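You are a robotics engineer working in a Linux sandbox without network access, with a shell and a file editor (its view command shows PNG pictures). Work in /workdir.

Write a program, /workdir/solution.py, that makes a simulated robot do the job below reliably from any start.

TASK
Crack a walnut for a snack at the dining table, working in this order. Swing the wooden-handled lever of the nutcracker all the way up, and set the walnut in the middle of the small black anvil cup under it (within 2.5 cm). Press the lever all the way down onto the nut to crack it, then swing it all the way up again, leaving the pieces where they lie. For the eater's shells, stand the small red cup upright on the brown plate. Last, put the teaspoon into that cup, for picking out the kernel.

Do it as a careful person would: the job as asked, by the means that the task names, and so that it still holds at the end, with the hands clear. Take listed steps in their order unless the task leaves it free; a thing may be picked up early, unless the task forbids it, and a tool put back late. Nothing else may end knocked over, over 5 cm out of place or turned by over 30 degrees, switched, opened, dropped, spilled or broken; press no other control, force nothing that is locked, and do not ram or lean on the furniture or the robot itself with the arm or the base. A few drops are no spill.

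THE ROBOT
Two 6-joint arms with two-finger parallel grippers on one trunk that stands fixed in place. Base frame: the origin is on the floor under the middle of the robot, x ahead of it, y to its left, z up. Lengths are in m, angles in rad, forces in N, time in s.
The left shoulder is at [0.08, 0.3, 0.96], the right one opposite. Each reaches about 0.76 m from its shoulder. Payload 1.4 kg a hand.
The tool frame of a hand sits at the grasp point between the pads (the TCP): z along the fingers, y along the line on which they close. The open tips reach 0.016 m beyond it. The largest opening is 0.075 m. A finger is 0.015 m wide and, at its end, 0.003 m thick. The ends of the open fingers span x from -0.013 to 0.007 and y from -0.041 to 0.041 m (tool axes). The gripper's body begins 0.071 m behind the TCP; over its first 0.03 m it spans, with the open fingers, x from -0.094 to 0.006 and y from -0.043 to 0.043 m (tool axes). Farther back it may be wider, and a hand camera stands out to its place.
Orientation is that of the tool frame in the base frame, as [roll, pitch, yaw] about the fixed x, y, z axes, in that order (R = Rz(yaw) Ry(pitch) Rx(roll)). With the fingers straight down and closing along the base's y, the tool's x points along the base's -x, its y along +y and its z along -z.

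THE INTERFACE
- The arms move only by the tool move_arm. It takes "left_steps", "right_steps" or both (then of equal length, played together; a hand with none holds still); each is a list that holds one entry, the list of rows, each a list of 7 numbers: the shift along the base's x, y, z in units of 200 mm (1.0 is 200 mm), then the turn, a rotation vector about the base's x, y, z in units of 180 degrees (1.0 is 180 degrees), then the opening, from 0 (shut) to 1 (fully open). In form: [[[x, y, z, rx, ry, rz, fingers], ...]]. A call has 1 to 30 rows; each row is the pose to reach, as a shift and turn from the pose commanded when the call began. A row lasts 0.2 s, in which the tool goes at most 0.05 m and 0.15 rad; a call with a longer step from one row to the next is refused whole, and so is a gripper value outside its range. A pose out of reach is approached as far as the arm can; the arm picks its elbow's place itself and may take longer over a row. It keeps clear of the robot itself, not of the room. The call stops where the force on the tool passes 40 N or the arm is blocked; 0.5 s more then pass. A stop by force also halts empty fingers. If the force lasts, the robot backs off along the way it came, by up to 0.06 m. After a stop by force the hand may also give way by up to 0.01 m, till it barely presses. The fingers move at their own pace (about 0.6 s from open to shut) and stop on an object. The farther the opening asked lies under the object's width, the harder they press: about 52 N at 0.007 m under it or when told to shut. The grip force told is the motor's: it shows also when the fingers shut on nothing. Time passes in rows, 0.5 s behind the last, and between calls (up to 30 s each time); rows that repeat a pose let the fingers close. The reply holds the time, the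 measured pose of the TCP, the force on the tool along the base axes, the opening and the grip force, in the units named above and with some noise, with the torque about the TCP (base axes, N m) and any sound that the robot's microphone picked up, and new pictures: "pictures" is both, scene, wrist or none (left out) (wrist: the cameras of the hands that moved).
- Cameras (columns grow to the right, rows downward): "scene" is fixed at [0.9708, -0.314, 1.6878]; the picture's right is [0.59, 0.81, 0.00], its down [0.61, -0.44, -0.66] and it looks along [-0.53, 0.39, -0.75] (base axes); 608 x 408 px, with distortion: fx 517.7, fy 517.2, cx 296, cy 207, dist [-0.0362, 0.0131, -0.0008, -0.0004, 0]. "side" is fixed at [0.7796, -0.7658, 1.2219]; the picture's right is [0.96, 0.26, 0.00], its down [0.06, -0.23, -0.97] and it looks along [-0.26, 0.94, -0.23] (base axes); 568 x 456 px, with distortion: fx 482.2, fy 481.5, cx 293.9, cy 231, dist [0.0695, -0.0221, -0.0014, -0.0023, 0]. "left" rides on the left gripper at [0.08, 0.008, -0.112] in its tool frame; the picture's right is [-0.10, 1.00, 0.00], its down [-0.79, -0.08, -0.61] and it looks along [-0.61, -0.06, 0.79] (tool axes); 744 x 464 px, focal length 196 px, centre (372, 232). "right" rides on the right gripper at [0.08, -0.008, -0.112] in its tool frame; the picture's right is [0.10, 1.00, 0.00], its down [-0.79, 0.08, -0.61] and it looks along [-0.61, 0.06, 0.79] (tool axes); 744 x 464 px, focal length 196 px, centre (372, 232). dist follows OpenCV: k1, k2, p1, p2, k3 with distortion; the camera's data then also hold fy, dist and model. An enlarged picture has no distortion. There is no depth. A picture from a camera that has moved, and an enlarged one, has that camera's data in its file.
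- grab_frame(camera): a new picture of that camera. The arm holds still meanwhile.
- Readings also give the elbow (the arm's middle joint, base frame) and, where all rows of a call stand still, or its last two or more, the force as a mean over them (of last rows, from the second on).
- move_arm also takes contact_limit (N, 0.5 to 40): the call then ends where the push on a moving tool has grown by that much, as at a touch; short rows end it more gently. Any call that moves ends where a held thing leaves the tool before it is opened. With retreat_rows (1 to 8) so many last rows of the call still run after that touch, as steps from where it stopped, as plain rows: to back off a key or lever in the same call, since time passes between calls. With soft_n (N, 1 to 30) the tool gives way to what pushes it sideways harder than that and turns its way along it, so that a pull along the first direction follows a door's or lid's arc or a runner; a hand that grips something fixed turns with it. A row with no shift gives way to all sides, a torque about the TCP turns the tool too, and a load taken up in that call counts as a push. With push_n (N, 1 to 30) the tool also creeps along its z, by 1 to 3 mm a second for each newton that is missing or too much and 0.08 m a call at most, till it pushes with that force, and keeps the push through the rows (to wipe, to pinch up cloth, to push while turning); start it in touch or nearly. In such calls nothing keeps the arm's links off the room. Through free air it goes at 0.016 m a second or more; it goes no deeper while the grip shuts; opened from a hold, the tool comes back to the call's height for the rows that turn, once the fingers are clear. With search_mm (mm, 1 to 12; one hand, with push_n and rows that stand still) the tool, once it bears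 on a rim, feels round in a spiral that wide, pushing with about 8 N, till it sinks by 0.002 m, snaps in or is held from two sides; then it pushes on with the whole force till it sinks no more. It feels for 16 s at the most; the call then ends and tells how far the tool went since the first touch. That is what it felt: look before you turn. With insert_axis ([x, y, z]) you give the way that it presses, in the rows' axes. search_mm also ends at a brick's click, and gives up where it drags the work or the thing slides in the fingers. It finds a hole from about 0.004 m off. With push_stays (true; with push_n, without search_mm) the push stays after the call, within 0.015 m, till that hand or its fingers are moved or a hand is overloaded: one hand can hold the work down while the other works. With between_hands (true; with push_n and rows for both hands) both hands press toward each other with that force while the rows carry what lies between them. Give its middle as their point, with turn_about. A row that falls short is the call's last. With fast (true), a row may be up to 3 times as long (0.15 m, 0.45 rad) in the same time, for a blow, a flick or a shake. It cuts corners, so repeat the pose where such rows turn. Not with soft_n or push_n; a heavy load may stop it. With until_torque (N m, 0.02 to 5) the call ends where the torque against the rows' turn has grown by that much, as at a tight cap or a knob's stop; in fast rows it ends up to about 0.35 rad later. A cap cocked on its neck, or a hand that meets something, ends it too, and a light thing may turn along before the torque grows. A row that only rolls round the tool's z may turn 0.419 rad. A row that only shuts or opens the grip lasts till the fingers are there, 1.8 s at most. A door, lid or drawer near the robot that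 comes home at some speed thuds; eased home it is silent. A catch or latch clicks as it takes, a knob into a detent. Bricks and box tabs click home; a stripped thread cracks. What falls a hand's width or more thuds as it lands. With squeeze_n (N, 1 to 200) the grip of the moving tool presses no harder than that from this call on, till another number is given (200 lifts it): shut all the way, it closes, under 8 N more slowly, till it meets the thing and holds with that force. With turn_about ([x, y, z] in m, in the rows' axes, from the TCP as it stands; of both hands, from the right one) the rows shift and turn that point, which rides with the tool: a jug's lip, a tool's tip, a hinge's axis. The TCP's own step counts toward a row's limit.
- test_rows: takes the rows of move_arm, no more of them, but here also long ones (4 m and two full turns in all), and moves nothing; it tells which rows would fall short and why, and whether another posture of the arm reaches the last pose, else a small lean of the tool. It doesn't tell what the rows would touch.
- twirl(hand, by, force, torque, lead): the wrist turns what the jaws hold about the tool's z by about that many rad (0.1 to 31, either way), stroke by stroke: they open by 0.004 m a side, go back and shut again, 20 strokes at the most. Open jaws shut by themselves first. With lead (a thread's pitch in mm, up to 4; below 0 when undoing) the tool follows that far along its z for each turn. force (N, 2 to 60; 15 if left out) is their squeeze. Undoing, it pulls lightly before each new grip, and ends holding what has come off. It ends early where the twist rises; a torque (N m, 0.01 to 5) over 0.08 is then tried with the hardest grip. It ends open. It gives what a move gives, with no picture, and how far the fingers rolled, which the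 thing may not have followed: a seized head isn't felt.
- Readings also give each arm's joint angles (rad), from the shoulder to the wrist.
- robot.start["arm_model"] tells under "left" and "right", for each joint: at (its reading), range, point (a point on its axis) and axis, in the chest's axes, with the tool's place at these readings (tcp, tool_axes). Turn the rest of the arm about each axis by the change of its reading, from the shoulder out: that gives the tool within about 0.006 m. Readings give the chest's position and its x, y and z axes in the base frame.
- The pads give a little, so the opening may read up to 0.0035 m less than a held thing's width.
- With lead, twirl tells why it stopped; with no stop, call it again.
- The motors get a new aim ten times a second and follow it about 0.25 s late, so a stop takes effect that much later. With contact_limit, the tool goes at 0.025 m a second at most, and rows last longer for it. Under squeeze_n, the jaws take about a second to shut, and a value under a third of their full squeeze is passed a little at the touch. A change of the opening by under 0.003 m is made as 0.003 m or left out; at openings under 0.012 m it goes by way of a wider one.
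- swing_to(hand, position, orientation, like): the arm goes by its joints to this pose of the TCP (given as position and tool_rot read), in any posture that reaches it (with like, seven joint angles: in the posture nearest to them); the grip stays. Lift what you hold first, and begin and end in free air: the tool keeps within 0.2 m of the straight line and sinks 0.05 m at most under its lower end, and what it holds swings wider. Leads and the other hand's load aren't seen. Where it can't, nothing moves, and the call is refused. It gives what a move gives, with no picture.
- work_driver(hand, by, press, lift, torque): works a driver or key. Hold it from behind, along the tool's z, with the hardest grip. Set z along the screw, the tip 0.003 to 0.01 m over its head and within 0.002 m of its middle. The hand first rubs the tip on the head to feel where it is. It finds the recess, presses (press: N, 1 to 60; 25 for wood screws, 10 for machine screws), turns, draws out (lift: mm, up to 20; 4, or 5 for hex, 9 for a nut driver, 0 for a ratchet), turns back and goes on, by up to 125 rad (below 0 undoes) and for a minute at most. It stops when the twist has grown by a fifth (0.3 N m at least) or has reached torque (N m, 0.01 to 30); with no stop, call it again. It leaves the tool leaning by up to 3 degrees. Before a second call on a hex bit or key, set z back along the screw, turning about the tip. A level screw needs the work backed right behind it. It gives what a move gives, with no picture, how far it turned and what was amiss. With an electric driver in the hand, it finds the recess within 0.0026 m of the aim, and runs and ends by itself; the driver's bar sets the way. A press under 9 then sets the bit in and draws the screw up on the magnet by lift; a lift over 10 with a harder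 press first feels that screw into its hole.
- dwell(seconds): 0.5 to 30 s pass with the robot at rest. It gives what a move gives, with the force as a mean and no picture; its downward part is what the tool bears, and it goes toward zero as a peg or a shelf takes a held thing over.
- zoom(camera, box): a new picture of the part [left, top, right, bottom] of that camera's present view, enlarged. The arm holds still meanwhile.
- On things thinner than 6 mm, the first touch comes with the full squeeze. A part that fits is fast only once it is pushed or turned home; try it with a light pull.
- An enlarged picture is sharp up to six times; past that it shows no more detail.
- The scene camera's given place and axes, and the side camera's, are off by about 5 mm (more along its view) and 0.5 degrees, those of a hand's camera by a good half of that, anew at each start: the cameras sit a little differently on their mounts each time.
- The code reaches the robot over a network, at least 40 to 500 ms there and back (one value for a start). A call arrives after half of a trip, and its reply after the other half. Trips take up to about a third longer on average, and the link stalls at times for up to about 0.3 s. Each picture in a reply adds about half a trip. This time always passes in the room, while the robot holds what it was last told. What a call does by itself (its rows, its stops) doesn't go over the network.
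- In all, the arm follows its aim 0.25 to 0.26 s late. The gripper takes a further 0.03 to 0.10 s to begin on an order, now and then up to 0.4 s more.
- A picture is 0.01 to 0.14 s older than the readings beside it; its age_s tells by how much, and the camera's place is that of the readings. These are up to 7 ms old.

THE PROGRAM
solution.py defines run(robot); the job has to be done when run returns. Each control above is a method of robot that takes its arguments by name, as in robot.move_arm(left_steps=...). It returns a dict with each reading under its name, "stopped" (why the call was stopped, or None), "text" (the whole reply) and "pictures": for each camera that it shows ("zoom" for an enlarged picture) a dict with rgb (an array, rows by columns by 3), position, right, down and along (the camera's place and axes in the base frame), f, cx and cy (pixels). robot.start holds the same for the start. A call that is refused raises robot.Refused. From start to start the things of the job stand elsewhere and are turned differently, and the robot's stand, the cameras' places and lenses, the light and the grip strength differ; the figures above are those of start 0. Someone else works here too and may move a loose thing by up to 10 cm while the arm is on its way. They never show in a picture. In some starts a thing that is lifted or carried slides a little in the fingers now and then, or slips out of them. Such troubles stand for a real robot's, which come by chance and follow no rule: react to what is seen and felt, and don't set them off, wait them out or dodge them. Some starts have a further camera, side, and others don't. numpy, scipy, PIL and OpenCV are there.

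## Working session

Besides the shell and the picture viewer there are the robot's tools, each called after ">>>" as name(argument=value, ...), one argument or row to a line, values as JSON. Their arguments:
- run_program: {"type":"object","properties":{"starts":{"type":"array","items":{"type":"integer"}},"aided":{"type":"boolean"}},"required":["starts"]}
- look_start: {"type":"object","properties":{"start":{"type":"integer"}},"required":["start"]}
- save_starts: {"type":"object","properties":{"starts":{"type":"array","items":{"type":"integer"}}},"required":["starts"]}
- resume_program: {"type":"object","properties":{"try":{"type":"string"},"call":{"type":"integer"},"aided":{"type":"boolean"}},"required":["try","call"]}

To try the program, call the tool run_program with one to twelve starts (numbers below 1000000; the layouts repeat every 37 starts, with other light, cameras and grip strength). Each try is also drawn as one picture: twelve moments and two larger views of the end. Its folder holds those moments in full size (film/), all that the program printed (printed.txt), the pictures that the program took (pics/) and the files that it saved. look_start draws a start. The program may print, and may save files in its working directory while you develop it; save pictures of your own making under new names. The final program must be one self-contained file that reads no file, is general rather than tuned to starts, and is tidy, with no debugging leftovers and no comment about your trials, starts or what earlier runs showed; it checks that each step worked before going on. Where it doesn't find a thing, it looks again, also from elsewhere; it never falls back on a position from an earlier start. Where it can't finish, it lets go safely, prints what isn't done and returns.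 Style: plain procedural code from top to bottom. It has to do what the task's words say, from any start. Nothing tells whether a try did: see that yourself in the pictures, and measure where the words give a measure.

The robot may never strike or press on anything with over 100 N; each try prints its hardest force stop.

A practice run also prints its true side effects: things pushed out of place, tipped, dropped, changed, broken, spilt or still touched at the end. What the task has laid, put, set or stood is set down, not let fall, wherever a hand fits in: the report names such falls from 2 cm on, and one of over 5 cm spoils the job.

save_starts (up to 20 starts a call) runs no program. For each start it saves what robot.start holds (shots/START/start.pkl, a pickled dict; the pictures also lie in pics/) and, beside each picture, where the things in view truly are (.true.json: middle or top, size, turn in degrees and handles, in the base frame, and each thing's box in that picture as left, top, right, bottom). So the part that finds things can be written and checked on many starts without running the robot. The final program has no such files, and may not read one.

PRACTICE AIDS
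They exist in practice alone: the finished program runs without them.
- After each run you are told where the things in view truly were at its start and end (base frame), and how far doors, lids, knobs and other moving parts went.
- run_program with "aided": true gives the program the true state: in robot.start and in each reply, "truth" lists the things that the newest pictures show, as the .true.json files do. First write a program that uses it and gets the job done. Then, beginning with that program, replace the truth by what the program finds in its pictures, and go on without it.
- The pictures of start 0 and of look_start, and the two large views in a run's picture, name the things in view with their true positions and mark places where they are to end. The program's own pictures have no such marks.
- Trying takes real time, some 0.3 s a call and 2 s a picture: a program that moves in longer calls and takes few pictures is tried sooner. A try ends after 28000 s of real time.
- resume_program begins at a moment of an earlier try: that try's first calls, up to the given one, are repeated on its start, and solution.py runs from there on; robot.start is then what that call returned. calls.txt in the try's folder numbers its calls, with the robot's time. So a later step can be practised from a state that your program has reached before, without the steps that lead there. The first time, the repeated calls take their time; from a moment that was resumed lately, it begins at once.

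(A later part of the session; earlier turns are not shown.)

```bash
cd /workdir; mkdir -p dev; cat > dev/tab.py <<'E'
import pickle,json,glob,os,numpy as np
for s in range(40):
    d=pickle.load(open(f'shots/{s}/start.pkl','rb'))
    T={}
    for f in glob.glob(f'shots/{s}/pics/*.true.json'):
        for t in json.load(open(f))['things']:
            T.setdefault(t['name'],t)
    L=T['nutcracker lever']
    print(s,'side' in d,'piv',L['pivot'],'ax',L['axis'],L['now'],L['shut_open'],'anv',T['nutcracker anvil']['top'],'h',L['handles'])
    print('    ',' | '.join(f"{n[:7]} {T[n]['centre']} {T[n]['yaw']} {T[n]['size']}" for n in ['walnut','custard cup','nut dish','teaspoon']))
    print('    ',[ (n,T[n].get('centre')) for n in T if n not in ['walnut','custard cup','nut dish','teaspoon','nutcracker lever','nutcracker anvil']], d['pictures']['scene']['position'],d['pictures']['scene']['rgb'].shape,d['pictures']['scene']['f'],d['pictures']['left']['rgb'].shape,d['pictures']['left']['f'],d['chest position'],d['left_position'])
E
python3 dev/tab.py
```

```text
0 False piv [0.6, 0.08, 0.834] ax [1.0, 0.0, 0.0] 10.0 [-75.0, 10.0] anv [0.6, 0.032, 0.79] h [[0.6, -0.156, 0.792]]
     walnut [0.464, -0.155, 0.775] 51.0 [0.038, 0.032, 0.031] | custard [0.47, 0.329, 0.783] 138.0 [0.09, 0.09, 0.045] | nut dis [0.686, 0.263, 0.772] -2.0 [0.2, 0.2, 0.024] | teaspoo [0.486, 0.122, 0.762] -100.0 [0.14, 0.028, 0.007]
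     [('beeswax candle', [0.7, 0.42, 0.797]), ('lever nutcracker', [0.6, -0.015, 0.799])] [ 0.9708 -0.314   1.6878] (408, 608, 3) 517.7 (464, 744, 3) 195.7 [-0.0, 0.0, 0.96] [0.3968, 0.3002, 0.8854]
1 False piv [0.6, 0.03, 0.834] ax [1.0, 0.0, 0.0] 10.0 [-75.0, 10.0] anv [0.6, -0.018, 0.79] h [[0.6, -0.206, 0.792]]
     walnut [0.504, -0.076, 0.775] 144.0 [0.038, 0.032, 0.031] | custard [0.496, 0.214, 0.783] 119.0 [0.09, 0.09, 0.045] | nut dis [0.707, 0.219, 0.772] -83.0 [0.2, 0.2, 0.024] | teaspoo [0.454, 0.028, 0.762] -127.0 [0.14, 0.028, 0.007]
     [('beeswax candle', [0.7, 0.37, 0.797]), ('lever nutcracker', [0.6, -0.065, 0.799])] [1.0265 0.4403 1.5955] (408, 608, 3) 391.8 (464, 744, 3) 195.7 [0.0001, 0.0, 0.9601] [0.3937, 0.2997, 0.8903]
2 False piv [0.6, 0.03, 0.834] ax [1.0, 0.0, 0.0] 10.0 [-75.0, 10.0] anv [0.6, -0.018, 0.79] h [[0.6, -0.206, 0.792]]
     walnut [0.485, -0.032, 0.775] -14.0 [0.038, 0.032, 0.031] | custard [0.475, 0.304, 0.783] -123.0 [0.09, 0.09, 0.045] | nut dis [0.65, 0.19, 0.772] 90.0 [0.2, 0.2, 0.024] | teaspoo [0.455, 0.111, 0.762] 149.0 [0.14, 0.028, 0.007]
     [('beeswax candle', [0.7, 0.37, 0.797]), ('lever nutcracker', [0.6, -0.065, 0.799])] [ 1.0401 -0.2588  1.6311] (408, 608, 3) 471.8 (464, 744, 3) 195.7 [0.0001, 0.0001, 0.96] [0.3935, 0.2998, 0.89]
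3 False piv [0.6, 0.03, 0.834] ax [1.0, 0.0, 0.0] 10.0 [-75.0, 10.0] anv [0.6, -0.018, 0.79] h [[0.6, -0.206, 0.792]]
     walnut [0.455, -0.188, 0.775] 13.0 [0.038, 0.032, 0.031] | custard [0.455, 0.244, 0.783] 128.0 [0.09, 0.09, 0.045] | nut dis [0.654, 0.224, 0.772] 3.0 [0.2, 0.2, 0.024] | teaspoo [0.461, 0.017, 0.762] -127.0 [0.14, 0.028, 0.007]
     [('beeswax candle', [0.7, 0.37, 0.797]), ('lever nutcracker', [0.6, -0.065, 0.799])] [ 0.9416 -0.1948  1.7314] (408, 608, 3) 491.6 (464, 744, 3) 195.7 [0.0001, -0.0, 0.96] [0.3983, 0.2996, 0.884]
4 False piv [0.55, 0.03, 0.834] ax [1.0, 0.0, 0.0] 10.0 [-75.0, 10.0] anv [0.55, -0.018, 0.79] h [[0.55, -0.206, 0.792]]
     walnut [0.392, -0.154, 0.775] -85.0 [0.038, 0.032, 0.031] | custard [0.42, 0.24, 0.783] -108.0 [0.09, 0.09, 0.045] | nut dis [0.638, 0.186, 0.772] -91.0 [0.2, 0.2, 0.024] | teaspoo [0.398, 0.033, 0.762] -51.0 [0.14, 0.028, 0.007]
     [('beeswax candle', [0.65, 0.37, 0.797]), ('lever nutcracker', [0.55, -0.065, 0.799])] [ 0.886  -0.4446  1.6015] (408, 608, 3) 469.2 (464, 744, 3) 195.7 [-0.0, 0.0001, 0.9601] [0.3974, 0.3015, 0.8848]
5 False piv [0.6, 0.03, 0.834] ax [1.0, 0.0, 0.0] 10.0 [-75.0, 10.0] anv [0.6, -0.018, 0.79] h [[0.6, -0.206, 0.792]]
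     walnut [0.454, -0.019, 0.775] -105.0 [0.038, 0.032, 0.031] | custard [0.46, 0.334, 0.783] 131.0 [0.09, 0.09, 0.045] | nut dis [0.676, 0.211, 0.772] -105.0 [0.2, 0.2, 0.024] | teaspoo [0.509, -0.041, 0.762] 91.0 [0.14, 0.028, 0.007]
     [('beeswax candle', [0.7, 0.37, 0.797]), ('lever nutcracker', [0.6, -0.065, 0.799])] [0.9564 0.5496 1.6037] (408, 608, 3) 418.0 (464, 744, 3) 195.7 [-0.0001, -0.0, 0.9599] [0.3956, 0.2999, 0.8882]
6 False piv [0.55, 0.18, 0.834] ax [1.0, 0.0, 0.0] 10.0 [-75.0, 10.0] anv [0.55, 0.132, 0.79] h [[0.55, -0.056, 0.792]]
     walnut [0.367, 0.212, 0.775] -93.0 [0.038, 0.032, 0.031] | custard [0.414, 0.38, 0.783] 156.0 [0.09, 0.09, 0.045] | nut dis [0.6, 0.34, 0.772] 90.0 [0.2, 0.2, 0.024] | teaspoo [0.448, 0.212, 0.762] -89.0 [0.14, 0.028, 0.007]
     [('lever nutcracker', [0.55, 0.085, 0.799]), ('beeswax candle', [0.65, 0.52, 0.797])] [1.6391 0.1484 2.1708] (408, 608, 3) 538.4 (464, 744, 3) 195.7 [-0.0, 0.0, 0.96] [0.3971, 0.2997, 0.8854]
7 False piv [0.5, 0.33, 0.834] ax [1.0, 0.0, 0.0] 10.0 [-75.0, 10.0] anv [0.5, 0.282, 0.79] h [[0.5, 0.094, 0.792]]
     walnut [0.322, 0.191, 0.775] -19.0 [0.038, 0.032, 0.031] | custard [0.369, 0.49, 0.783] 139.0 [0.09, 0.09, 0.045] | nut dis [0.604, 0.507, 0.772] -93.0 [0.2, 0.2, 0.024] | teaspoo [0.358, 0.344, 0.762] 52.0 [0.14, 0.028, 0.007]
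     [('lever nutcracker', [0.5, 0.235, 0.799]), ('beeswax candle', [0.6, 0.67, 0.797])] [1.3517 0.498  1.9297] (408, 608, 3) 538.4 (464, 744, 3) 195.7 [0.0001, 0.0, 0.9601] [0.3932, 0.3003, 0.8903]
8 False piv [0.6, 0.08, 0.834] ax [1.0, 0.0, 0.0] 10.0 [-75.0, 10.0] anv [0.6, 0.032, 0.79] h [[0.6, -0.156, 0.792]]
     walnut [0.497, -0.076, 0.775] 169.0 [0.038, 0.032, 0.031] | custard [0.486, 0.221, 0.783] -7.0 [0.09, 0.09, 0.045] | nut dis [0.664, 0.256, 0.772] 4.0 [0.2, 0.2, 0.024] | teaspoo [0.49, 0.057, 0.762] 81.0 [0.14, 0.028, 0.007]
     [('beeswax candle', [0.7, 0.42, 0.797]), ('lever nutcracker', [0.6, -0.015, 0.799])] [ 0.7514 -0.6888  1.4501] (408, 608, 3) 455.7 (464, 744, 3) 195.7 [-0.0002, 0.0, 0.96] [0.393, 0.3002, 0.8885]
9 False piv [0.6, 0.03, 0.834] ax [1.0, 0.0, 0.0] 10.0 [-75.0, 10.0] anv [0.6, -0.018, 0.79] h [[0.6, -0.206, 0.792]]
     walnut [0.46, -0.167, 0.775] 113.0 [0.038, 0.032, 0.031] | custard [0.446, 0.327, 0.783] -134.0 [0.09, 0.09, 0.045] | nut dis [0.641, 0.226, 0.772] -177.0 [0.2, 0.2, 0.024] | teaspoo [0.441, 0.038, 0.762] 77.0 [0.14, 0.028, 0.007]
     [('beeswax candle', [0.7, 0.37, 0.797]), ('lever nutcracker', [0.6, -0.065, 0.799])] [1.0541 0.3521 1.6106] (408, 608, 3) 407.7 (464, 744, 3) 195.7 [0.0, -0.0, 0.9601] [0.3983, 0.3014, 0.885]
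10 False piv [0.6, 0.03, 0.834] ax [1.0, 0.0, 0.0] 10.0 [-75.0, 10.0] anv [0.6, -0.018, 0.79] h [[0.6, -0.206, 0.792]]
     walnut [0.467, -0.126, 0.775] -44.0 [0.038, 0.032, 0.031] | custard [0.446, 0.26, 0.783] 96.0 [0.09, 0.09, 0.045] | nut dis [0.632, 0.214, 0.772] -78.0 [0.2, 0.2, 0.024] | teaspoo [0.435, 0.12, 0.762] 110.0 [0.14, 0.028, 0.007]
     [('beeswax candle', [0.7, 0.37, 0.797]), ('lever nutcracker', [0.6, -0.065, 0.799])] [ 0.7761 -0.6517  1.4822] (408, 608, 3) 437.9 (464, 744, 3) 195.7 [0.0001, -0.0, 0.96] [0.3977, 0.2975, 0.8854]
11 False piv [0.6, 0.03, 0.834] ax [1.0, 0.0, 0.0] 10.0 [-75.0, 10.0] anv [0.6, -0.018, 0.79] h [[0.6, -0.206, 0.792]]
     walnut [0.461, -0.028, 0.775] 8.0 [0.038, 0.032, 0.031] | custard [0.462, 0.303, 0.783] -149.0 [0.09, 0.09, 0.045] | nut dis [0.659, 0.222, 0.772] -89.0 [0.2, 0.2, 0.024] | teaspoo [0.463, 0.162, 0.762] -54.0 [0.14, 0.028, 0.007]
     [('beeswax candle', [0.7, 0.37, 0.797]), ('lever nutcracker', [0.6, -0.065, 0.799])] [1.2115 0.0777 1.505 ] (408, 608, 3) 406.9 (464, 744, 3) 195.7 [-0.0, -0.0001, 0.96] [0.3979, 0.3029, 0.8849]
12 False piv [0.6, 0.03, 0.834] ax [1.0, 0.0, 0.0] 10.0 [-75.0, 10.0] anv [0.6, -0.018, 0.79] h [[0.6, -0.206, 0.792]]
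     walnut [0.488, -0.112, 0.775] 39.0 [0.038, 0.032, 0.031] | custard [0.473, 0.238, 0.783] -167.0 [0.09, 0.09, 0.045] | nut dis [0.681, 0.202, 0.772] 13.0 [0.2, 0.2, 0.024] | teaspoo [0.466, 0.052, 0.762] 136.0 [0.14, 0.028, 0.007]
     [('beeswax candle', [0.7, 0.37, 0.797]), ('lever nutcracker', [0.6, -0.065, 0.799])] [1.1    0.2457 1.6104] (408, 608, 3) 387.9 (464, 744, 3) 195.7 [0.0, 0.0001, 0.9601] [0.3956, 0.2988, 0.8883]
13 False piv [0.55, 0.03, 0.834] ax [1.0, 0.0, 0.0] 10.0 [-75.0, 10.0] anv [0.55, -0.018, 0.79] h [[0.55, -0.206, 0.792]]
     walnut [0.441, -0.097, 0.775] -90.0 [0.038, 0.032, 0.031] | custard [0.412, 0.327, 0.783] 103.0 [0.09, 0.09, 0.045] | nut dis [0.653, 0.192, 0.772] -80.0 [0.2, 0.2, 0.024] | teaspoo [0.419, 0.106, 0.762] 68.0 [0.14, 0.028, 0.007]
     [('beeswax candle', [0.65, 0.37, 0.797]), ('lever nutcracker', [0.55, -0.065, 0.799])] [0.9099 0.4203 1.6874] (408, 608, 3) 404.4 (464, 744, 3) 195.7 [-0.0001, 0.0, 0.9601] [0.3984, 0.2991, 0.8866]
14 False piv [0.55, 0.08, 0.834] ax [1.0, 0.0, 0.0] 10.0 [-75.0, 10.0] anv [0.55, 0.032, 0.79] h [[0.55, -0.156, 0.792]]
     walnut [0.391, -0.131, 0.775] 85.0 [0.038, 0.032, 0.031] | custard [0.402, 0.237, 0.783] -170.0 [0.09, 0.09, 0.045] | nut dis [0.649, 0.276, 0.772] -91.0 [0.2, 0.2, 0.024] | teaspoo [0.406, 0.038, 0.762] 82.0 [0.14, 0.028, 0.007]
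     [('beeswax candle', [0.65, 0.42, 0.797]), ('lever nutcracker', [0.55, -0.015, 0.799])] [ 1.0144 -0.3642  1.5876] (408, 608, 3) 501.3 (464, 744, 3) 195.7 [0.0, 0.0001, 0.9601] [0.3987, 0.2975, 0.8859]
15 False piv [0.6, 0.03, 0.834] ax [1.0, 0.0, 0.0] 10.0 [-75.0, 10.0] anv [0.6, -0.018, 0.79] h [[0.6, -0.206, 0.792]]
     walnut [0.491, -0.025, 0.775] -159.0 [0.038, 0.032, 0.031] | custard [0.474, 0.223, 0.783] -18.0 [0.09, 0.09, 0.045] | nut dis [0.694, 0.21, 0.772] 177.0 [0.2, 0.2, 0.024] | teaspoo [0.45, 0.124, 0.762] 9.0 [0.14, 0.028, 0.007]
     [('beeswax candle', [0.7, 0.37, 0.797]), ('lever nutcracker', [0.6, -0.065, 0.799])] [ 0.8362 -0.4696  1.6685] (408, 608, 3) 502.1 (464, 744, 3) 195.7 [0.0, 0.0002, 0.9601] [0.3966, 0.2996, 0.8849]
16 False piv [0.6, 0.03, 0.834] ax [1.0, 0.0, 0.0] 10.0 [-75.0, 10.0] anv [0.6, -0.018, 0.79] h [[0.6, -0.206, 0.792]]
     walnut [0.446, -0.093, 0.775] -92.0 [0.038, 0.032, 0.031] | custard [0.478, 0.297, 0.783] -178.0 [0.09, 0.09, 0.045] | nut dis [0.679, 0.208, 0.772] -102.0 [0.2, 0.2, 0.024] | teaspoo [0.443, 0.029, 0.762] 57.0 [0.14, 0.028, 0.007]
     [('beeswax candle', [0.7, 0.37, 0.797]), ('lever nutcracker', [0.6, -0.065, 0.799])] [ 0.91   -0.5634  1.5194] (408, 608, 3) 458.6 (464, 744, 3) 195.7 [0.0001, -0.0001, 0.9601] [0.3964, 0.2997, 0.8853]
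17 False piv [0.6, 0.03, 0.834] ax [1.0, 0.0, 0.0] 10.0 [-75.0, 10.0] anv [0.6, -0.018, 0.79] h [[0.6, -0.206, 0.792]]
     walnut [0.498, -0.127, 0.775] 46.0 [0.038, 0.032, 0.031] | custard [0.468, 0.29, 0.783] -18.0 [0.09, 0.09, 0.045] | nut dis [0.7, 0.186, 0.772] -98.0 [0.2, 0.2, 0.024] | teaspoo [0.461, 0.035, 0.762] 66.0 [0.14, 0.028, 0.007]
     [('beeswax candle', [0.7, 0.37, 0.797]), ('lever nutcracker', [0.6, -0.065, 0.799])] [0.8572 0.6505 1.5152] (408, 608, 3) 404.9 (464, 744, 3) 195.7 [-0.0001, 0.0001, 0.96] [0.3969, 0.2971, 0.8854]
18 False piv [0.6, 0.13, 0.834] ax [1.0, 0.0, 0.0] 10.0 [-75.0, 10.0] anv [0.6, 0.082, 0.79] h [[0.6, -0.106, 0.792]]
     walnut [0.496, 0.046, 0.775] -179.0 [0.038, 0.032, 0.031] | custard [0.473, 0.296, 0.783] -174.0 [0.09, 0.09, 0.045] | nut dis [0.673, 0.32, 0.772] 2.0 [0.2, 0.2, 0.024] | teaspoo [0.431, 0.091, 0.762] 89.0 [0.14, 0.028, 0.007]
     [('lever nutcracker', [0.6, 0.035, 0.799]), ('beeswax candle', [0.7, 0.47, 0.797])] [1.1618 0.2497 1.6118] (408, 608, 3) 403.4 (464, 744, 3) 195.7 [-0.0001, -0.0001, 0.9598] [0.3952, 0.2997, 0.889]
19 False piv [0.6, 0.03, 0.834] ax [1.0, 0.0, 0.0] 10.0 [-75.0, 10.0] anv [0.6, -0.018, 0.79] h [[0.6, -0.206, 0.792]]
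     walnut [0.485, -0.032, 0.775] -88.0 [0.038, 0.032, 0.031] | custard [0.475, 0.228, 0.783] -159.0 [0.09, 0.09, 0.045] | nut dis [0.65, 0.19, 0.772] 90.0 [0.2, 0.2, 0.024] | teaspoo [0.452, 0.071, 0.762] 87.0 [0.14, 0.028, 0.007]
     [('beeswax candle', [0.7, 0.37, 0.797]), ('lever nutcracker', [0.6, -0.065, 0.799])] [ 1.0407 -0.1629  1.648 ] (408, 608, 3) 443.8 (464, 744, 3) 195.7 [0.0001, 0.0, 0.96] [0.3964, 0.3009, 0.8847]
20 False piv [0.6, 0.03, 0.834] ax [1.0, 0.0, 0.0] 10.0 [-75.0, 10.0] anv [0.6, -0.018, 0.79] h [[0.6, -0.206, 0.792]]
     walnut [0.439, -0.105, 0.775] 148.0 [0.038, 0.032, 0.031] | custard [0.454, 0.298, 0.783] -40.0 [0.09, 0.09, 0.045] | nut dis [0.708, 0.189, 0.772] 5.0 [0.2, 0.2, 0.024] | teaspoo [0.451, 0.022, 0.762] -91.0 [0.14, 0.028, 0.007]
     [('beeswax candle', [0.7, 0.37, 0.797]), ('lever nutcracker', [0.6, -0.065, 0.799])] [ 1.1758 -0.0384  1.5947] (408, 608, 3) 396.0 (464, 744, 3) 195.7 [0.0001, 0.0001, 0.9601] [0.3978, 0.2997, 0.8854]
21 False piv [0.6, 0.03, 0.834] ax [1.0, 0.0, 0.0] 10.0 [-75.0, 10.0] anv [0.6, -0.018, 0.79] h [[0.6, -0.206, 0.792]]
     walnut [0.421, -0.119, 0.775] -69.0 [0.038, 0.032, 0.031] | custard [0.454, 0.214, 0.783] -38.0 [0.09, 0.09, 0.045] | nut dis [0.645, 0.219, 0.772] -4.0 [0.2, 0.2, 0.024] | teaspoo [0.473, 0.062, 0.762] 122.0 [0.14, 0.028, 0.007]
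     [('beeswax candle', [0.7, 0.37, 0.797]), ('lever nutcracker', [0.6, -0.065, 0.799])] [ 1.0073 -0.3006  1.6344] (408, 608, 3) 483.5 (464, 744, 3) 195.7 [-0.0001, -0.0, 0.96] [0.3967, 0.3008, 0.8851]
22 False piv [0.55, 0.03, 0.834] ax [1.0, 0.0, 0.0] 10.0 [-75.0, 10.0] anv [0.55, -0.018, 0.79] h [[0.55, -0.206, 0.792]]
     walnut [0.418, -0.206, 0.775] -1.0 [0.038, 0.032, 0.031] | custard [0.4, 0.244, 0.783] -56.0 [0.09, 0.09, 0.045] | nut dis [0.6, 0.19, 0.772] 90.0 [0.2, 0.2, 0.024] | teaspoo [0.405, 0.08, 0.762] 153.0 [0.14, 0.028, 0.007]
     [('beeswax candle', [0.65, 0.37, 0.797]), ('lever nutcracker', [0.55, -0.065, 0.799])] [ 1.1202 -0.091   1.4985] (408, 608, 3) 406.7 (464, 744, 3) 195.7 [0.0, -0.0001, 0.96] [0.3989, 0.2968, 0.8868]
23 False piv [0.6, 0.03, 0.834] ax [1.0, 0.0, 0.0] 10.0 [-75.0, 10.0] anv [0.6, -0.018, 0.79] h [[0.6, -0.206, 0.792]]
     walnut [0.495, -0.206, 0.775] -131.0 [0.038, 0.032, 0.031] | custard [0.45, 0.253, 0.783] 112.0 [0.09, 0.09, 0.045] | nut dis [0.658, 0.214, 0.772] 99.0 [0.2, 0.2, 0.024] | teaspoo [0.437, 0.063, 0.762] -119.0 [0.14, 0.028, 0.007]
     [('beeswax candle', [0.7, 0.37, 0.797]), ('lever nutcracker', [0.6, -0.065, 0.799])] [ 1.2274 -0.7225  1.6393] (408, 608, 3) 538.4 (464, 744, 3) 195.7 [0.0001, -0.0002, 0.96] [0.3971, 0.3, 0.8869]
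24 False piv [0.6, 0.03, 0.834] ax [1.0, 0.0, 0.0] 10.0 [-75.0, 10.0] anv [0.6, -0.018, 0.79] h [[0.6, -0.206, 0.792]]
     walnut [0.464, -0.186, 0.775] 55.0 [0.038, 0.032, 0.031] | custard [0.465, 0.262, 0.783] 38.0 [0.09, 0.09, 0.045] | nut dis [0.641, 0.195, 0.772] 179.0 [0.2, 0.2, 0.024] | teaspoo [0.47, 0.081, 0.762] 112.0 [0.14, 0.028, 0.007]
     [('beeswax candle', [0.7, 0.37, 0.797]), ('lever nutcracker', [0.6, -0.065, 0.799])] [ 1.2076 -0.0487  1.4627] (408, 608, 3) 410.6 (464, 744, 3) 195.7 [0.0001, -0.0, 0.9599] [0.3964, 0.2995, 0.886]
25 False piv [0.55, 0.08, 0.834] ax [1.0, 0.0, 0.0] 10.0 [-75.0, 10.0] anv [0.55, 0.032, 0.79] h [[0.55, -0.156, 0.792]]
     walnut [0.455, -0.081, 0.775] 125.0 [0.038, 0.032, 0.031] | custard [0.399, 0.327, 0.783] -121.0 [0.09, 0.09, 0.045] | nut dis [0.634, 0.252, 0.772] 111.0 [0.2, 0.2, 0.024] | teaspoo [0.394, 0.129, 0.762] 48.0 [0.14, 0.028, 0.007]
     [('beeswax candle', [0.65, 0.42, 0.797]), ('lever nutcracker', [0.55, -0.015, 0.799])] [1.0592 0.3055 1.6245] (408, 608, 3) 390.1 (464, 744, 3) 195.7 [-0.0001, 0.0, 0.9599] [0.3963, 0.3005, 0.8859]
26 False piv [0.6, 0.08, 0.834] ax [1.0, 0.0, 0.0] 10.0 [-75.0, 10.0] anv [0.6, 0.032, 0.79] h [[0.6, -0.156, 0.792]]
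     walnut [0.478, -0.039, 0.775] -107.0 [0.038, 0.032, 0.031] | custard [0.488, 0.374, 0.783] 135.0 [0.09, 0.09, 0.045] | nut dis [0.69, 0.25, 0.772] 3.0 [0.2, 0.2, 0.024] | teaspoo [0.483, 0.076, 0.762] -74.0 [0.14, 0.028, 0.007]
     [('beeswax candle', [0.7, 0.42, 0.797]), ('lever nutcracker', [0.6, -0.015, 0.799])] [ 0.9508 -0.546   1.5216] (408, 608, 3) 484.8 (464, 744, 3) 195.7 [-0.0001, -0.0, 0.96] [0.3974, 0.2975, 0.8847]
27 False piv [0.6, 0.03, 0.834] ax [1.0, 0.0, 0.0] 10.0 [-75.0, 10.0] anv [0.6, -0.018, 0.79] h [[0.6, -0.206, 0.792]]
     walnut [0.443, -0.132, 0.775] 11.0 [0.038, 0.032, 0.031] | custard [0.444, 0.306, 0.783] -20.0 [0.09, 0.09, 0.045] | nut dis [0.635, 0.192, 0.772] -87.0 [0.2, 0.2, 0.024] | teaspoo [0.454, -0.044, 0.762] 156.0 [0.14, 0.028, 0.007]
     [('beeswax candle', [0.7, 0.37, 0.797]), ('lever nutcracker', [0.6, -0.065, 0.799])] [ 1.1409 -0.1726  1.5322] (408, 608, 3) 430.7 (464, 744, 3) 195.7 [-0.0001, 0.0, 0.96] [0.3974, 0.2983, 0.885]
28 False piv [0.6, 0.08, 0.834] ax [1.0, 0.0, 0.0] 10.0 [-75.0, 10.0] anv [0.6, 0.032, 0.79] h [[0.6, -0.156, 0.792]]
     walnut [0.492, -0.035, 0.775] -79.0 [0.038, 0.032, 0.031] | custard [0.51, 0.308, 0.783] -125.0 [0.09, 0.09, 0.045] | nut dis [0.698, 0.272, 0.772] 5.0 [0.2, 0.2, 0.024] | teaspoo [0.445, 0.081, 0.762] -113.0 [0.14, 0.028, 0.007]
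     [('beeswax candle', [0.7, 0.42, 0.797]), ('lever nutcracker', [0.6, -0.015, 0.799])] [ 1.0427 -0.0471  1.7471] (408, 608, 3) 446.5 (464, 744, 3) 195.7 [0.0, -0.0001, 0.96] [0.3969, 0.3037, 0.8852]
29 False piv [0.6, 0.03, 0.834] ax [1.0, 0.0, 0.0] 10.0 [-75.0, 10.0] anv [0.6, -0.018, 0.79] h [[0.6, -0.206, 0.792]]
     walnut [0.463, -0.179, 0.775] -30.0 [0.038, 0.032, 0.031] | custard [0.509, 0.277, 0.783] 153.0 [0.09, 0.09, 0.045] | nut dis [0.698, 0.184, 0.772] 0.0 [0.2, 0.2, 0.024] | teaspoo [0.473, 0.04, 0.762] -94.0 [0.14, 0.028, 0.007]
     [('beeswax candle', [0.7, 0.37, 0.797]), ('lever nutcracker', [0.6, -0.065, 0.799])] [1.1412 0.276  1.5706] (408, 608, 3) 393.6 (464, 744, 3) 195.7 [0.0, -0.0001, 0.9601] [0.3965, 0.3006, 0.8852]
30 False piv [0.6, 0.03, 0.834] ax [1.0, 0.0, 0.0] 10.0 [-75.0, 10.0] anv [0.6, -0.018, 0.79] h [[0.6, -0.206, 0.792]]
     walnut [0.436, -0.121, 0.775] 5.0 [0.038, 0.032, 0.031] | custard [0.457, 0.323, 0.783] -16.0 [0.09, 0.09, 0.045] | nut dis [0.65, 0.19, 0.772] 90.0 [0.2, 0.2, 0.024] | teaspoo [0.474, 0.151, 0.762] 82.0 [0.14, 0.028, 0.007]
     [('beeswax candle', [0.7, 0.37, 0.797]), ('lever nutcracker', [0.6, -0.065, 0.799])] [ 1.0144 -0.1636  1.6856] (408, 608, 3) 466.7 (464, 744, 3) 195.7 [-0.0, 0.0, 0.9601] [0.3968, 0.3002, 0.8849]
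31 False piv [0.6, 0.03, 0.834] ax [1.0, 0.0, 0.0] 10.0 [-75.0, 10.0] anv [0.6, -0.018, 0.79] h [[0.6, -0.206, 0.792]]
     walnut [0.486, -0.201, 0.775] 77.0 [0.038, 0.032, 0.031] | custard [0.452, 0.306, 0.783] 79.0 [0.09, 0.09, 0.045] | nut dis [0.639, 0.206, 0.772] -88.0 [0.2, 0.2, 0.024] | teaspoo [0.493, 0.033, 0.762] -87.0 [0.14, 0.028, 0.007]
     [('beeswax candle', [0.7, 0.37, 0.797]), ('lever nutcracker', [0.6, -0.065, 0.799])] [ 1.0255 -0.3425  1.5783] (408, 608, 3) 468.2 (464, 744, 3) 195.7 [0.0001, -0.0001, 0.9599] [0.3967, 0.3016, 0.885]
32 False piv [0.6, 0.03, 0.834] ax [1.0, 0.0, 0.0] 10.0 [-75.0, 10.0] anv [0.6, -0.018, 0.79] h [[0.6, -0.206, 0.792]]
     walnut [0.502, 0.026, 0.775] -68.0 [0.038, 0.032, 0.031] | custard [0.474, 0.257, 0.783] 40.0 [0.09, 0.09, 0.045] | nut dis [0.693, 0.196, 0.772] 171.0 [0.2, 0.2, 0.024] | teaspoo [0.423, 0.055, 0.762] -80.0 [0.14, 0.028, 0.007]
     [('beeswax candle', [0.7, 0.37, 0.797]), ('lever nutcracker', [0.6, -0.065, 0.799])] [ 1.1601 -0.119   1.5748] (408, 608, 3) 404.7 (464, 744, 3) 195.7 [-0.0001, -0.0, 0.96] [0.3933, 0.3014, 0.8902]
33 False piv [0.6, 0.03, 0.834] ax [1.0, 0.0, 0.0] 10.0 [-75.0, 10.0] anv [0.6, -0.018, 0.79] h [[0.6, -0.206, 0.792]]
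     walnut [0.509, -0.094, 0.775] -176.0 [0.038, 0.032, 0.031] | custard [0.455, 0.331, 0.783] 114.0 [0.09, 0.09, 0.045] | nut dis [0.712, 0.195, 0.772] -89.0 [0.2, 0.2, 0.024] | teaspoo [0.442, 0.043, 0.762] -128.0 [0.14, 0.028, 0.007]
     [('beeswax candle', [0.7, 0.37, 0.797]), ('lever nutcracker', [0.6, -0.065, 0.799])] [1.0627 0.5844 1.4579] (408, 608, 3) 406.0 (464, 744, 3) 195.7 [0.0001, -0.0, 0.96] [0.3937, 0.3015, 0.8907]
34 False piv [0.6, 0.03, 0.834] ax [1.0, 0.0, 0.0] 10.0 [-75.0, 10.0] anv [0.6, -0.018, 0.79] h [[0.6, -0.206, 0.792]]
     walnut [0.457, -0.165, 0.775] -51.0 [0.038, 0.032, 0.031] | custard [0.464, 0.232, 0.783] -148.0 [0.09, 0.09, 0.045] | nut dis [0.646, 0.23, 0.772] -2.0 [0.2, 0.2, 0.024] | teaspoo [0.453, 0.015, 0.762] 17.0 [0.14, 0.028, 0.007]
     [('beeswax candle', [0.7, 0.37, 0.797]), ('lever nutcracker', [0.6, -0.065, 0.799])] [ 1.0792 -0.0086  1.6528] (408, 608, 3) 424.3 (464, 744, 3) 195.7 [0.0001, 0.0001, 0.9601] [0.3967, 0.3011, 0.8865]
35 False piv [0.6, 0.08, 0.834] ax [1.0, 0.0, 0.0] 10.0 [-75.0, 10.0] anv [0.6, 0.032, 0.79] h [[0.6, -0.156, 0.792]]
     walnut [0.457, -0.064, 0.775] -10.0 [0.038, 0.032, 0.031] | custard [0.49, 0.254, 0.783] 129.0 [0.09, 0.09, 0.045] | nut dis [0.704, 0.256, 0.772] -6.0 [0.2, 0.2, 0.024] | teaspoo [0.446, 0.054, 0.762] 96.0 [0.14, 0.028, 0.007]
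     [('beeswax candle', [0.7, 0.42, 0.797]), ('lever nutcracker', [0.6, -0.015, 0.799])] [ 0.4506 -0.4733  1.7444] (408, 608, 3) 538.4 (464, 744, 3) 195.7 [-0.0, -0.0, 0.9599] [0.3959, 0.3016, 0.8882]
36 False piv [0.6, 0.03, 0.834] ax [1.0, 0.0, 0.0] 10.0 [-75.0, 10.0] anv [0.6, -0.018, 0.79] h [[0.6, -0.206, 0.792]]
     walnut [0.486, -0.091, 0.775] 115.0 [0.038, 0.032, 0.031] | custard [0.458, 0.261, 0.783] -85.0 [0.09, 0.09, 0.045] | nut dis [0.683, 0.195, 0.772] 13.0 [0.2, 0.2, 0.024] | teaspoo [0.462, 0.138, 0.762] -177.0 [0.14, 0.028, 0.007]
     [('beeswax candle', [0.7, 0.37, 0.797]), ('lever nutcracker', [0.6, -0.065, 0.799])] [ 0.8034 -0.6653  1.4672] (408, 608, 3) 440.3 (464, 744, 3) 195.7 [-0.0001, -0.0, 0.9601] [0.398, 0.303, 0.8853]
37 False piv [0.6, 0.08, 0.834] ax [1.0, 0.0, 0.0] 10.0 [-75.0, 10.0] anv [0.6, 0.032, 0.79] h [[0.6, -0.156, 0.792]]
     walnut [0.464, -0.155, 0.775] 51.0 [0.038, 0.032, 0.031] | custard [0.47, 0.329, 0.783] 138.0 [0.09, 0.09, 0.045] | nut dis [0.686, 0.263, 0.772] -2.0 [0.2, 0.2, 0.024] | teaspoo [0.486, 0.122, 0.762] -100.0 [0.14, 0.028, 0.007]
     [('beeswax candle', [0.7, 0.42, 0.797]), ('lever nutcracker', [0.6, -0.015, 0.799])] [ 0.9907 -0.8673  1.7009] (408, 608, 3) 538.4 (464, 744, 3) 195.7 [-0.0001, -0.0001, 0.9601] [0.3973, 0.2986, 0.886]
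38 False piv [0.6, 0.03, 0.834] ax [1.0, 0.0, 0.0] 10.0 [-75.0, 10.0] anv [0.6, -0.018, 0.79] h [[0.6, -0.206, 0.792]]
     walnut [0.504, -0.076, 0.775] 144.0 [0.038, 0.032, 0.031] | custard [0.496, 0.214, 0.783] 119.0 [0.09, 0.09, 0.045] | nut dis [0.707, 0.219, 0.772] -83.0 [0.2, 0.2, 0.024] | teaspoo [0.454, 0.028, 0.762] -127.0 [0.14, 0.028, 0.007]
     [('beeswax candle', [0.7, 0.37, 0.797]), ('lever nutcracker', [0.6, -0.065, 0.799])] [1.2189 0.0305 1.539 ] (408, 608, 3) 390.3 (464, 744, 3) 195.7 [0.0, 0.0, 0.96] [0.3943, 0.3025, 0.8932]
39 False piv [0.6, 0.03, 0.834] ax [1.0, 0.0, 0.0] 10.0 [-75.0, 10.0] anv [0.6, -0.018, 0.79] h [[0.6, -0.206, 0.792]]
     walnut [0.485, -0.032, 0.775] -14.0 [0.038, 0.032, 0.031] | custard [0.475, 0.304, 0.783] -123.0 [0.09, 0.09, 0.045] | nut dis [0.65, 0.19, 0.772] 90.0 [0.2, 0.2, 0.024] | teaspoo [0.455, 0.111, 0.762] 149.0 [0.14, 0.028, 0.007]
     [('beeswax candle', [0.7, 0.37, 0.797]), ('lever nutcracker', [0.6, -0.065, 0.799])] [ 1.0233 -0.3864  1.5692] (408, 608, 3) 473.6 (464, 744, 3) 195.7 [-0.0001, -0.0001, 0.96] [0.3934, 0.2997, 0.8934]
```

```bash
cd /workdir; cat > dev/mont.py <<'E'
import sys,cv2,numpy as np
def mont(files,out,cols=3,scale=1.0,label=True):
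    ims=[]
    for f in files:
        im=cv2.imread(f) if isinstance(f,str) else f.copy()
        if im is None: continue
        if scale!=1: im=cv2.resize(im,None,fx=scale,fy=scale,interpolation=cv2.INTER_AREA if scale<1 else cv2.INTER_CUBIC)
        if label and isinstance(f,str): cv2.putText(im,f[-40:],(3,14),0,0.45,(0,255,255),1)
        ims.append(im)
    h=max(i.shape[0] for i in ims);w=max(i.shape[1] for i in ims)
    rows=(len(ims)+cols-1)//cols
    M=np.zeros((rows*h,cols*w,3),np.uint8)
    for k,i in enumerate(ims):
        M[k//cols*h:k//cols*h+i.shape[0],k%cols*w:k%cols*w+i.shape[1]]=i
    cv2.imwrite(out,M)
if __name__=='__main__':
    mont(sys.argv[4:],sys.argv[1],int(sys.argv[2]),float(sys.argv[3]))
E
python3 dev/mont.py dev/m.jpg 3 1 $(for i in 0 1 2 3 4 5 6 7 8 9 10 11; do echo shots/$i/pics/000_scene.png; done); ls shots/*/pics/000_side.png | wc -l; python3 -c "
import pickle
for s in range(40):
    d=pickle.load(open(f'shots/{s}/start.pkl','rb'))
    print(s,list(d['pictures']), d['pictures'].get('side',{}).get('position'))
"
```

```text
40
0 ['scene', 'right', 'left', 'side'] [ 0.7796 -0.7658  1.2219]
1 ['scene', 'right', 'left', 'side'] [ 1.3616 -0.1451  1.1824]
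2 ['scene', 'right', 'left', 'side'] [1.0139 0.6666 1.2876]
3 ['scene', 'right', 'left', 'side'] [1.3194 0.1235 1.1837]
4 ['scene', 'right', 'left', 'side'] [ 1.2265 -0.0095  1.3654]
5 ['scene', 'right', 'left', 'side'] [ 1.1388 -0.4741  1.352 ]
6 ['scene', 'right', 'left', 'side'] [ 1.2109 -0.3366  1.2694]
7 ['scene', 'right', 'left', 'side'] [ 1.3514 -0.037   1.3051]
8 ['scene', 'right', 'left', 'side'] [1.3202 0.0798 1.3282]
9 ['scene', 'right', 'left', 'side'] [ 1.3192 -0.0762  1.1997]
10 ['scene', 'right', 'left', 'side'] [ 1.2597 -0.2804  1.2028]
11 ['scene', 'right', 'left', 'side'] [ 1.9426 -0.273   1.6637]
12 ['scene', 'right', 'left', 'side'] [ 1.2678 -0.3258  1.2509]
13 ['scene', 'right', 'left', 'side'] [ 1.2515 -0.2157  1.3194]
14 ['scene', 'right', 'left', 'side'] [ 1.9079 -0.336   1.6759]
15 ['scene', 'right', 'left', 'side'] [ 1.262  -0.3427  1.2482]
16 ['scene', 'right', 'left', 'side'] [1.3223 0.2518 1.1825]
17 ['scene', 'right', 'left', 'side'] [ 1.0888 -0.6055  1.1591]
18 ['scene', 'right', 'left', 'side'] [ 0.734  -0.7567  1.307 ]
19 ['scene', 'right', 'left', 'side'] [1.1596 0.3862 1.3574]
20 ['scene', 'right', 'left', 'side'] [ 0.9817 -0.6733  1.2403]
21 ['scene', 'right', 'left', 'side'] [1.1868 0.4314 1.27  ]
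22 ['scene', 'right', 'left', 'side'] [ 0.895  -0.6227  1.3398]
23 ['scene', 'right', 'left', 'side'] [ 0.7736 -1.1058  1.3783]
24 ['scene', 'right', 'left', 'side'] [ 0.9157 -1.0663  1.3179]
25 ['scene', 'right', 'left', 'side'] [ 1.6258 -0.2538  1.2784]
26 ['scene', 'right', 'left', 'side'] [ 1.5697 -0.4169  1.4897]
27 ['scene', 'right', 'left', 'side'] [1.3943 0.6407 1.5227]
28 ['scene', 'right', 'left', 'side'] [ 1.371  -0.1232  1.2416]
29 ['scene', 'right', 'left', 'side'] [ 1.1931 -0.4772  1.2385]
30 ['scene', 'right', 'left', 'side'] [0.8105 0.7647 1.3755]
31 ['scene', 'right', 'left', 'side'] [1.1612 0.4049 1.3838]
32 ['scene', 'right', 'left', 'side'] [0.9369 0.7227 1.2261]
33 ['scene', 'right', 'left', 'side'] [ 1.3181 -0.0974  1.3541]
34 ['scene', 'right', 'left', 'side'] [ 0.8121 -0.7635  1.1658]
35 ['scene', 'right', 'left', 'side'] [ 1.1621 -0.5335  1.2287]
36 ['scene', 'right', 'left', 'side'] [1.2921 0.263  1.2359]
37 ['scene', 'right', 'left', 'side'] [1.1548 0.5557 1.332 ]
38 ['scene', 'right', 'left', 'side'] [0.7003 0.8339 1.232 ]
39 ['scene', 'right', 'left', 'side'] [1.6579e+00 1.4000e-03 1.3524e+00]
```

View /workdir/dev/m.jpg

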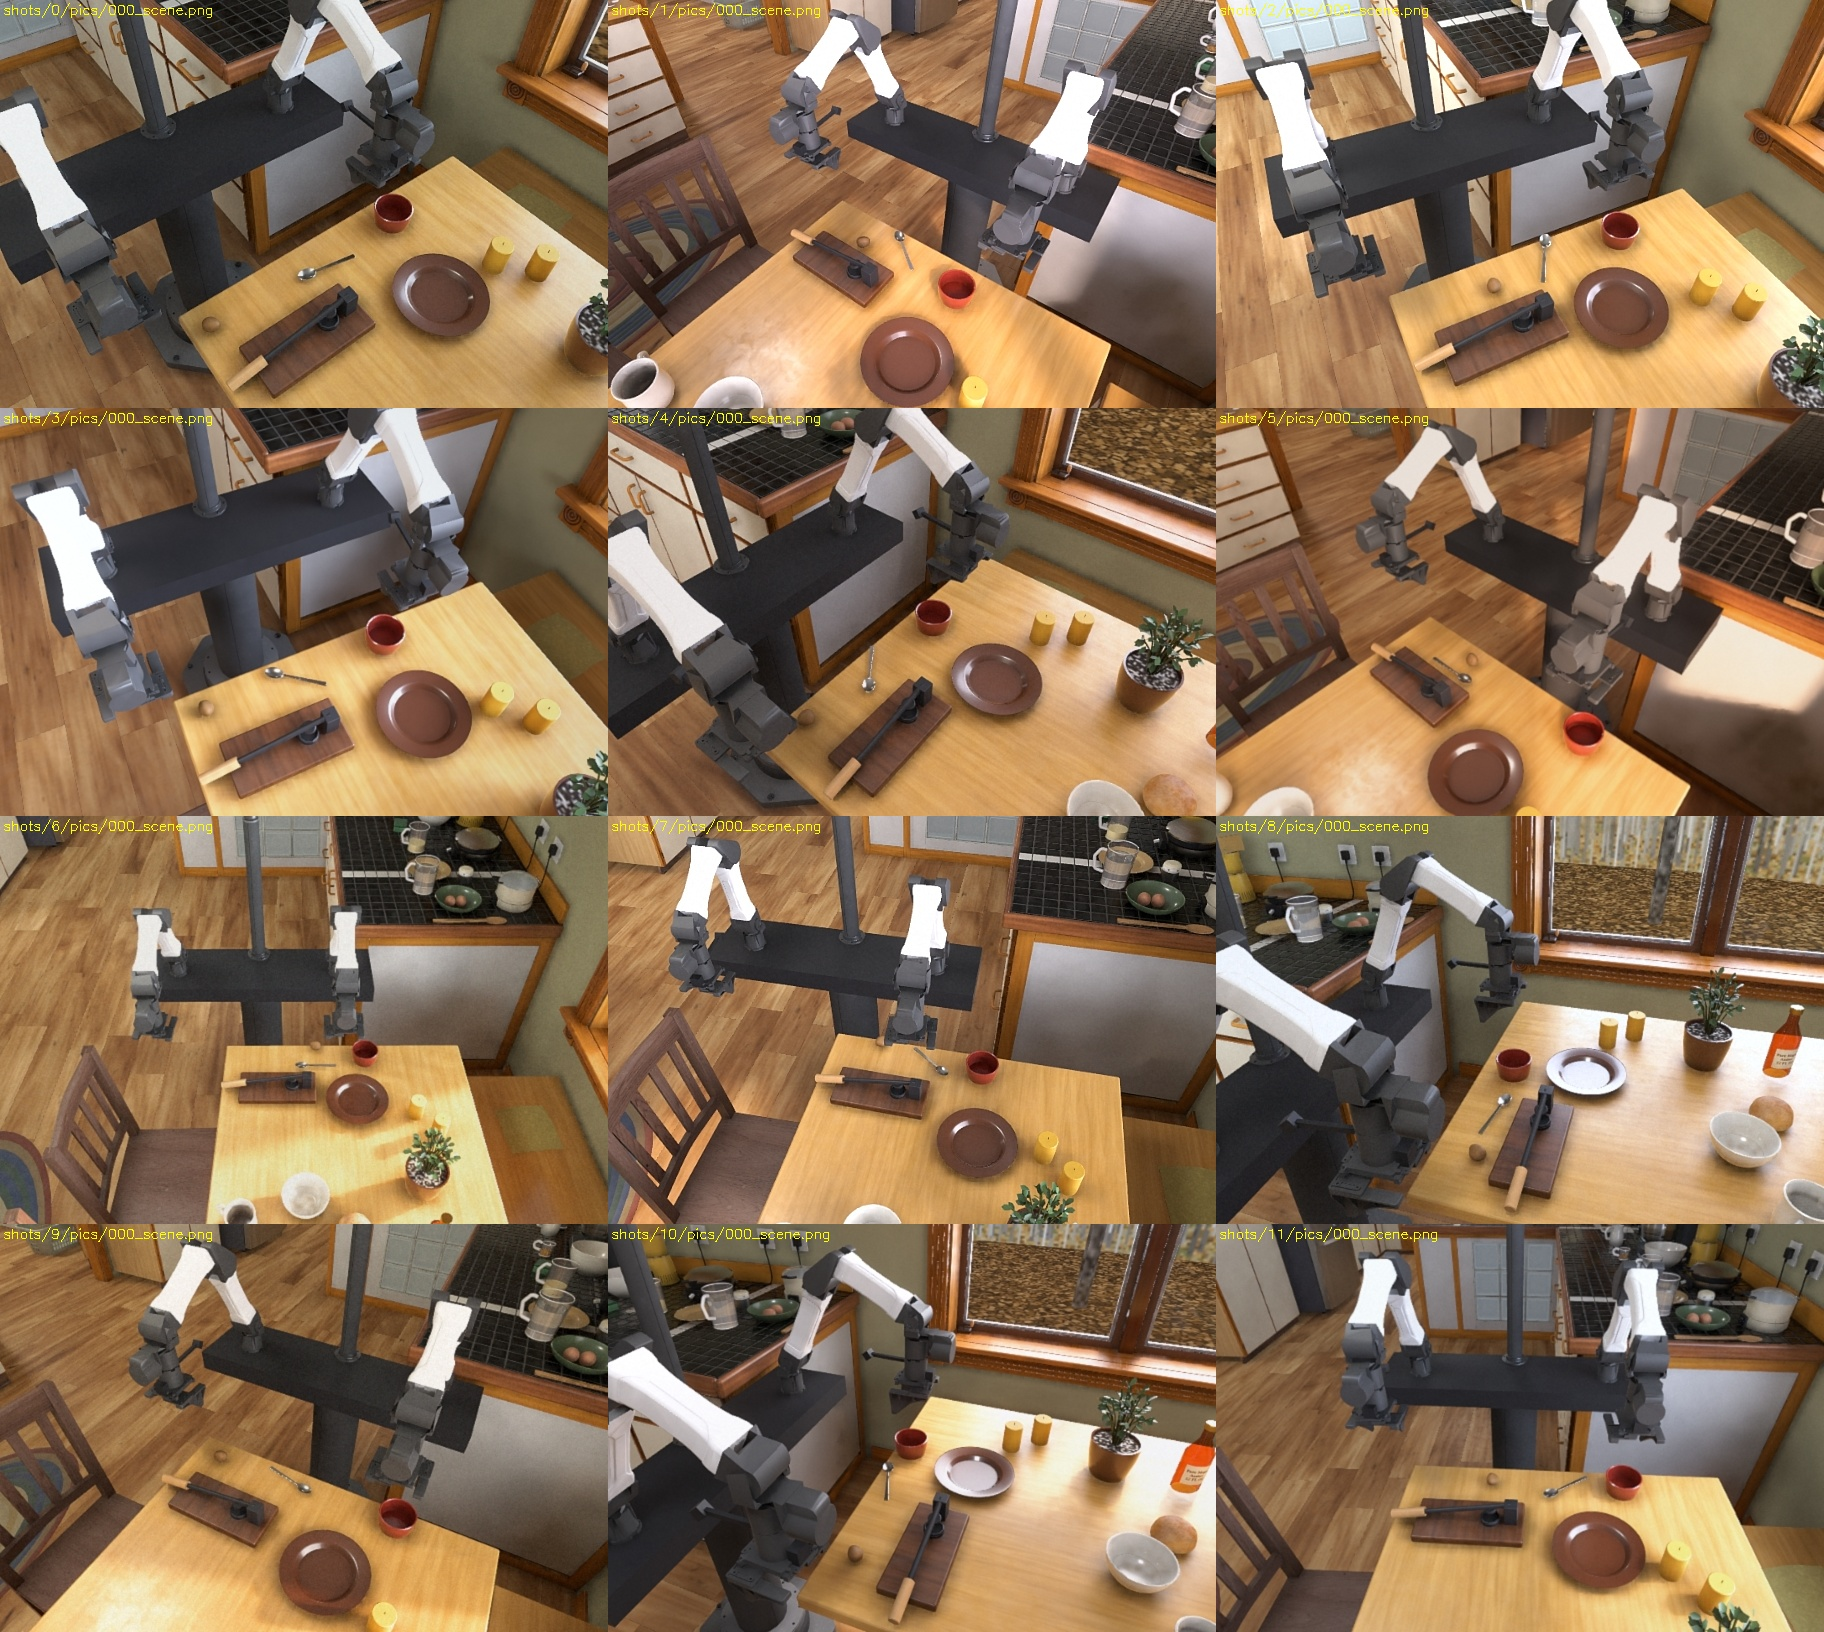

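```bash
cd /workdir; cat > solution.py <<'E'
import numpy as np, cv2, pickle, os, time
from scipy.spatial.transform import Rotation as Rot
def project(c,P):
    P=np.atleast_2d(P)-c['position']
    X=np.stack([P@c['right'],P@c['down'],P@c['along']],1)
    x,y=X[:,0]/X[:,2],X[:,1]/X[:,2]
    if 'dist' in c:
        k1,k2,p1,p2,k3=c['dist'];r=x*x+y*y;g=1+k1*r+k2*r*r+k3*r**3
        x,y=x*g+2*p1*x*y+p2*(r+2*x*x),y*g+p1*(r+2*y*y)+2*p2*x*y
    return np.stack([c['f']*x+c['cx'],c.get('fy',c['f'])*y+c['cy']],1)
def run(robot):
    print(os.getcwd(), os.listdir('.'))
    S=robot.start; log=[('start',S)]
    print(S['truth'])
    T={t['name']:t for t in S['truth']} if isinstance(S['truth'],list) else None
    last=S
    for cam in ['scene','side']:
        c=S['pictures'][cam]
        for n,r in [('lever nutcracker',.17),('walnut',.05),('custard cup',.07),('teaspoon',.09),('nut dish',.12)]:
            p=np.array(T[n]['centre']);u=project(c,p)[0];h=r*c['f']/((p-c['position'])@c['along'])
            try:
                z=robot.zoom(camera=cam,box=[int(u[0]-h),int(u[1]-h*.75),int(u[0]+h),int(u[1]+h*.75)])
                log.append((cam+n,z)); print(z['pictures']['zoom']['rgb'].shape, h)
            except robot.Refused as e: print('ref',e)
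        p=np.array(T['nutcracker anvil']['top'])+[0,.02,.02];u=project(c,p)[0];h=35
        z=robot.zoom(camera=cam,box=[int(u[0]-h),int(u[1]-h),int(u[0]+h),int(u[1]+h)]);log.append((cam+'anvil',z))
    print(z['text']); print({k:v for k,v in z['pictures']['zoom'].items() if k!='rgb'}, z.keys())
    def go(hand,p,R,g=1,pics='wrist'):
        nonlocal last
        p0=np.array(last[hand+'_position']);R0=Rot.from_euler('xyz',last[hand+'_tool_rot'])
        d=p-p0;w=(R*R0.inv()).as_rotvec()
        n=int(max(np.linalg.norm(d)/.03,np.linalg.norm(w)/.12))+1
        rows=[[*(d*k/n/.2),*(w*k/n/np.pi),g] for k in range(1,n+1)]
        last=robot.move_arm(**{hand+'_steps':[rows]},pictures=pics)
        log.append((hand,last))
        print(hand,p,np.array(last[hand+'_position'])-p,np.degrees((Rot.from_euler('xyz',last[hand+'_tool_rot'])*R.inv()).as_rotvec()),last['stopped'],last[hand+'_wrist_force'],last['time_s'])
    D=Rot.from_matrix(np.diag([-1,1,-1.]))
    def ori(az,tilt,roll=0): return Rot.from_euler('z',az,degrees=True)*Rot.from_euler('y',-tilt,degrees=True)*Rot.from_euler('z',roll,degrees=True)*D
    go('right',np.array([.45,-.12,.90]),ori(25,0))
    print(last['text'])
    go('right',np.array([.52,-.05,.88]),ori(25,20))
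    z=robot.zoom(camera='right',box=[272,130,472,330]);log.append(('rz',z))
    go('right',np.array([.52,.03,.84]),ori(0,35))
    z=robot.zoom(camera='right',box=[272,130,472,330]);log.append(('rz',z))
    go('right',np.array([.52,.03,.84]),ori(0,35),0)
    z=robot.zoom(camera='right',box=[272,130,472,330]);log.append(('rz',z))
    go('right',np.array([.46,-.155,.84]),ori(20,0))
    go('right',np.array([.40,-.3,.90]),ori(0,0))
    go('left',np.array([.48,.12,.86]),ori(-20,0))
    go('left',np.array([.48,.12,.84]),ori(0,0,80))
    z=robot.zoom(camera='left',box=[272,130,472,330]);log.append(('lz',z))
    go('left',np.array([.6,.26,.90]),ori(0,30),pics='both')
    pickle.dump(log,open('log.pkl','wb'))
E
```

```text
(no output)
```

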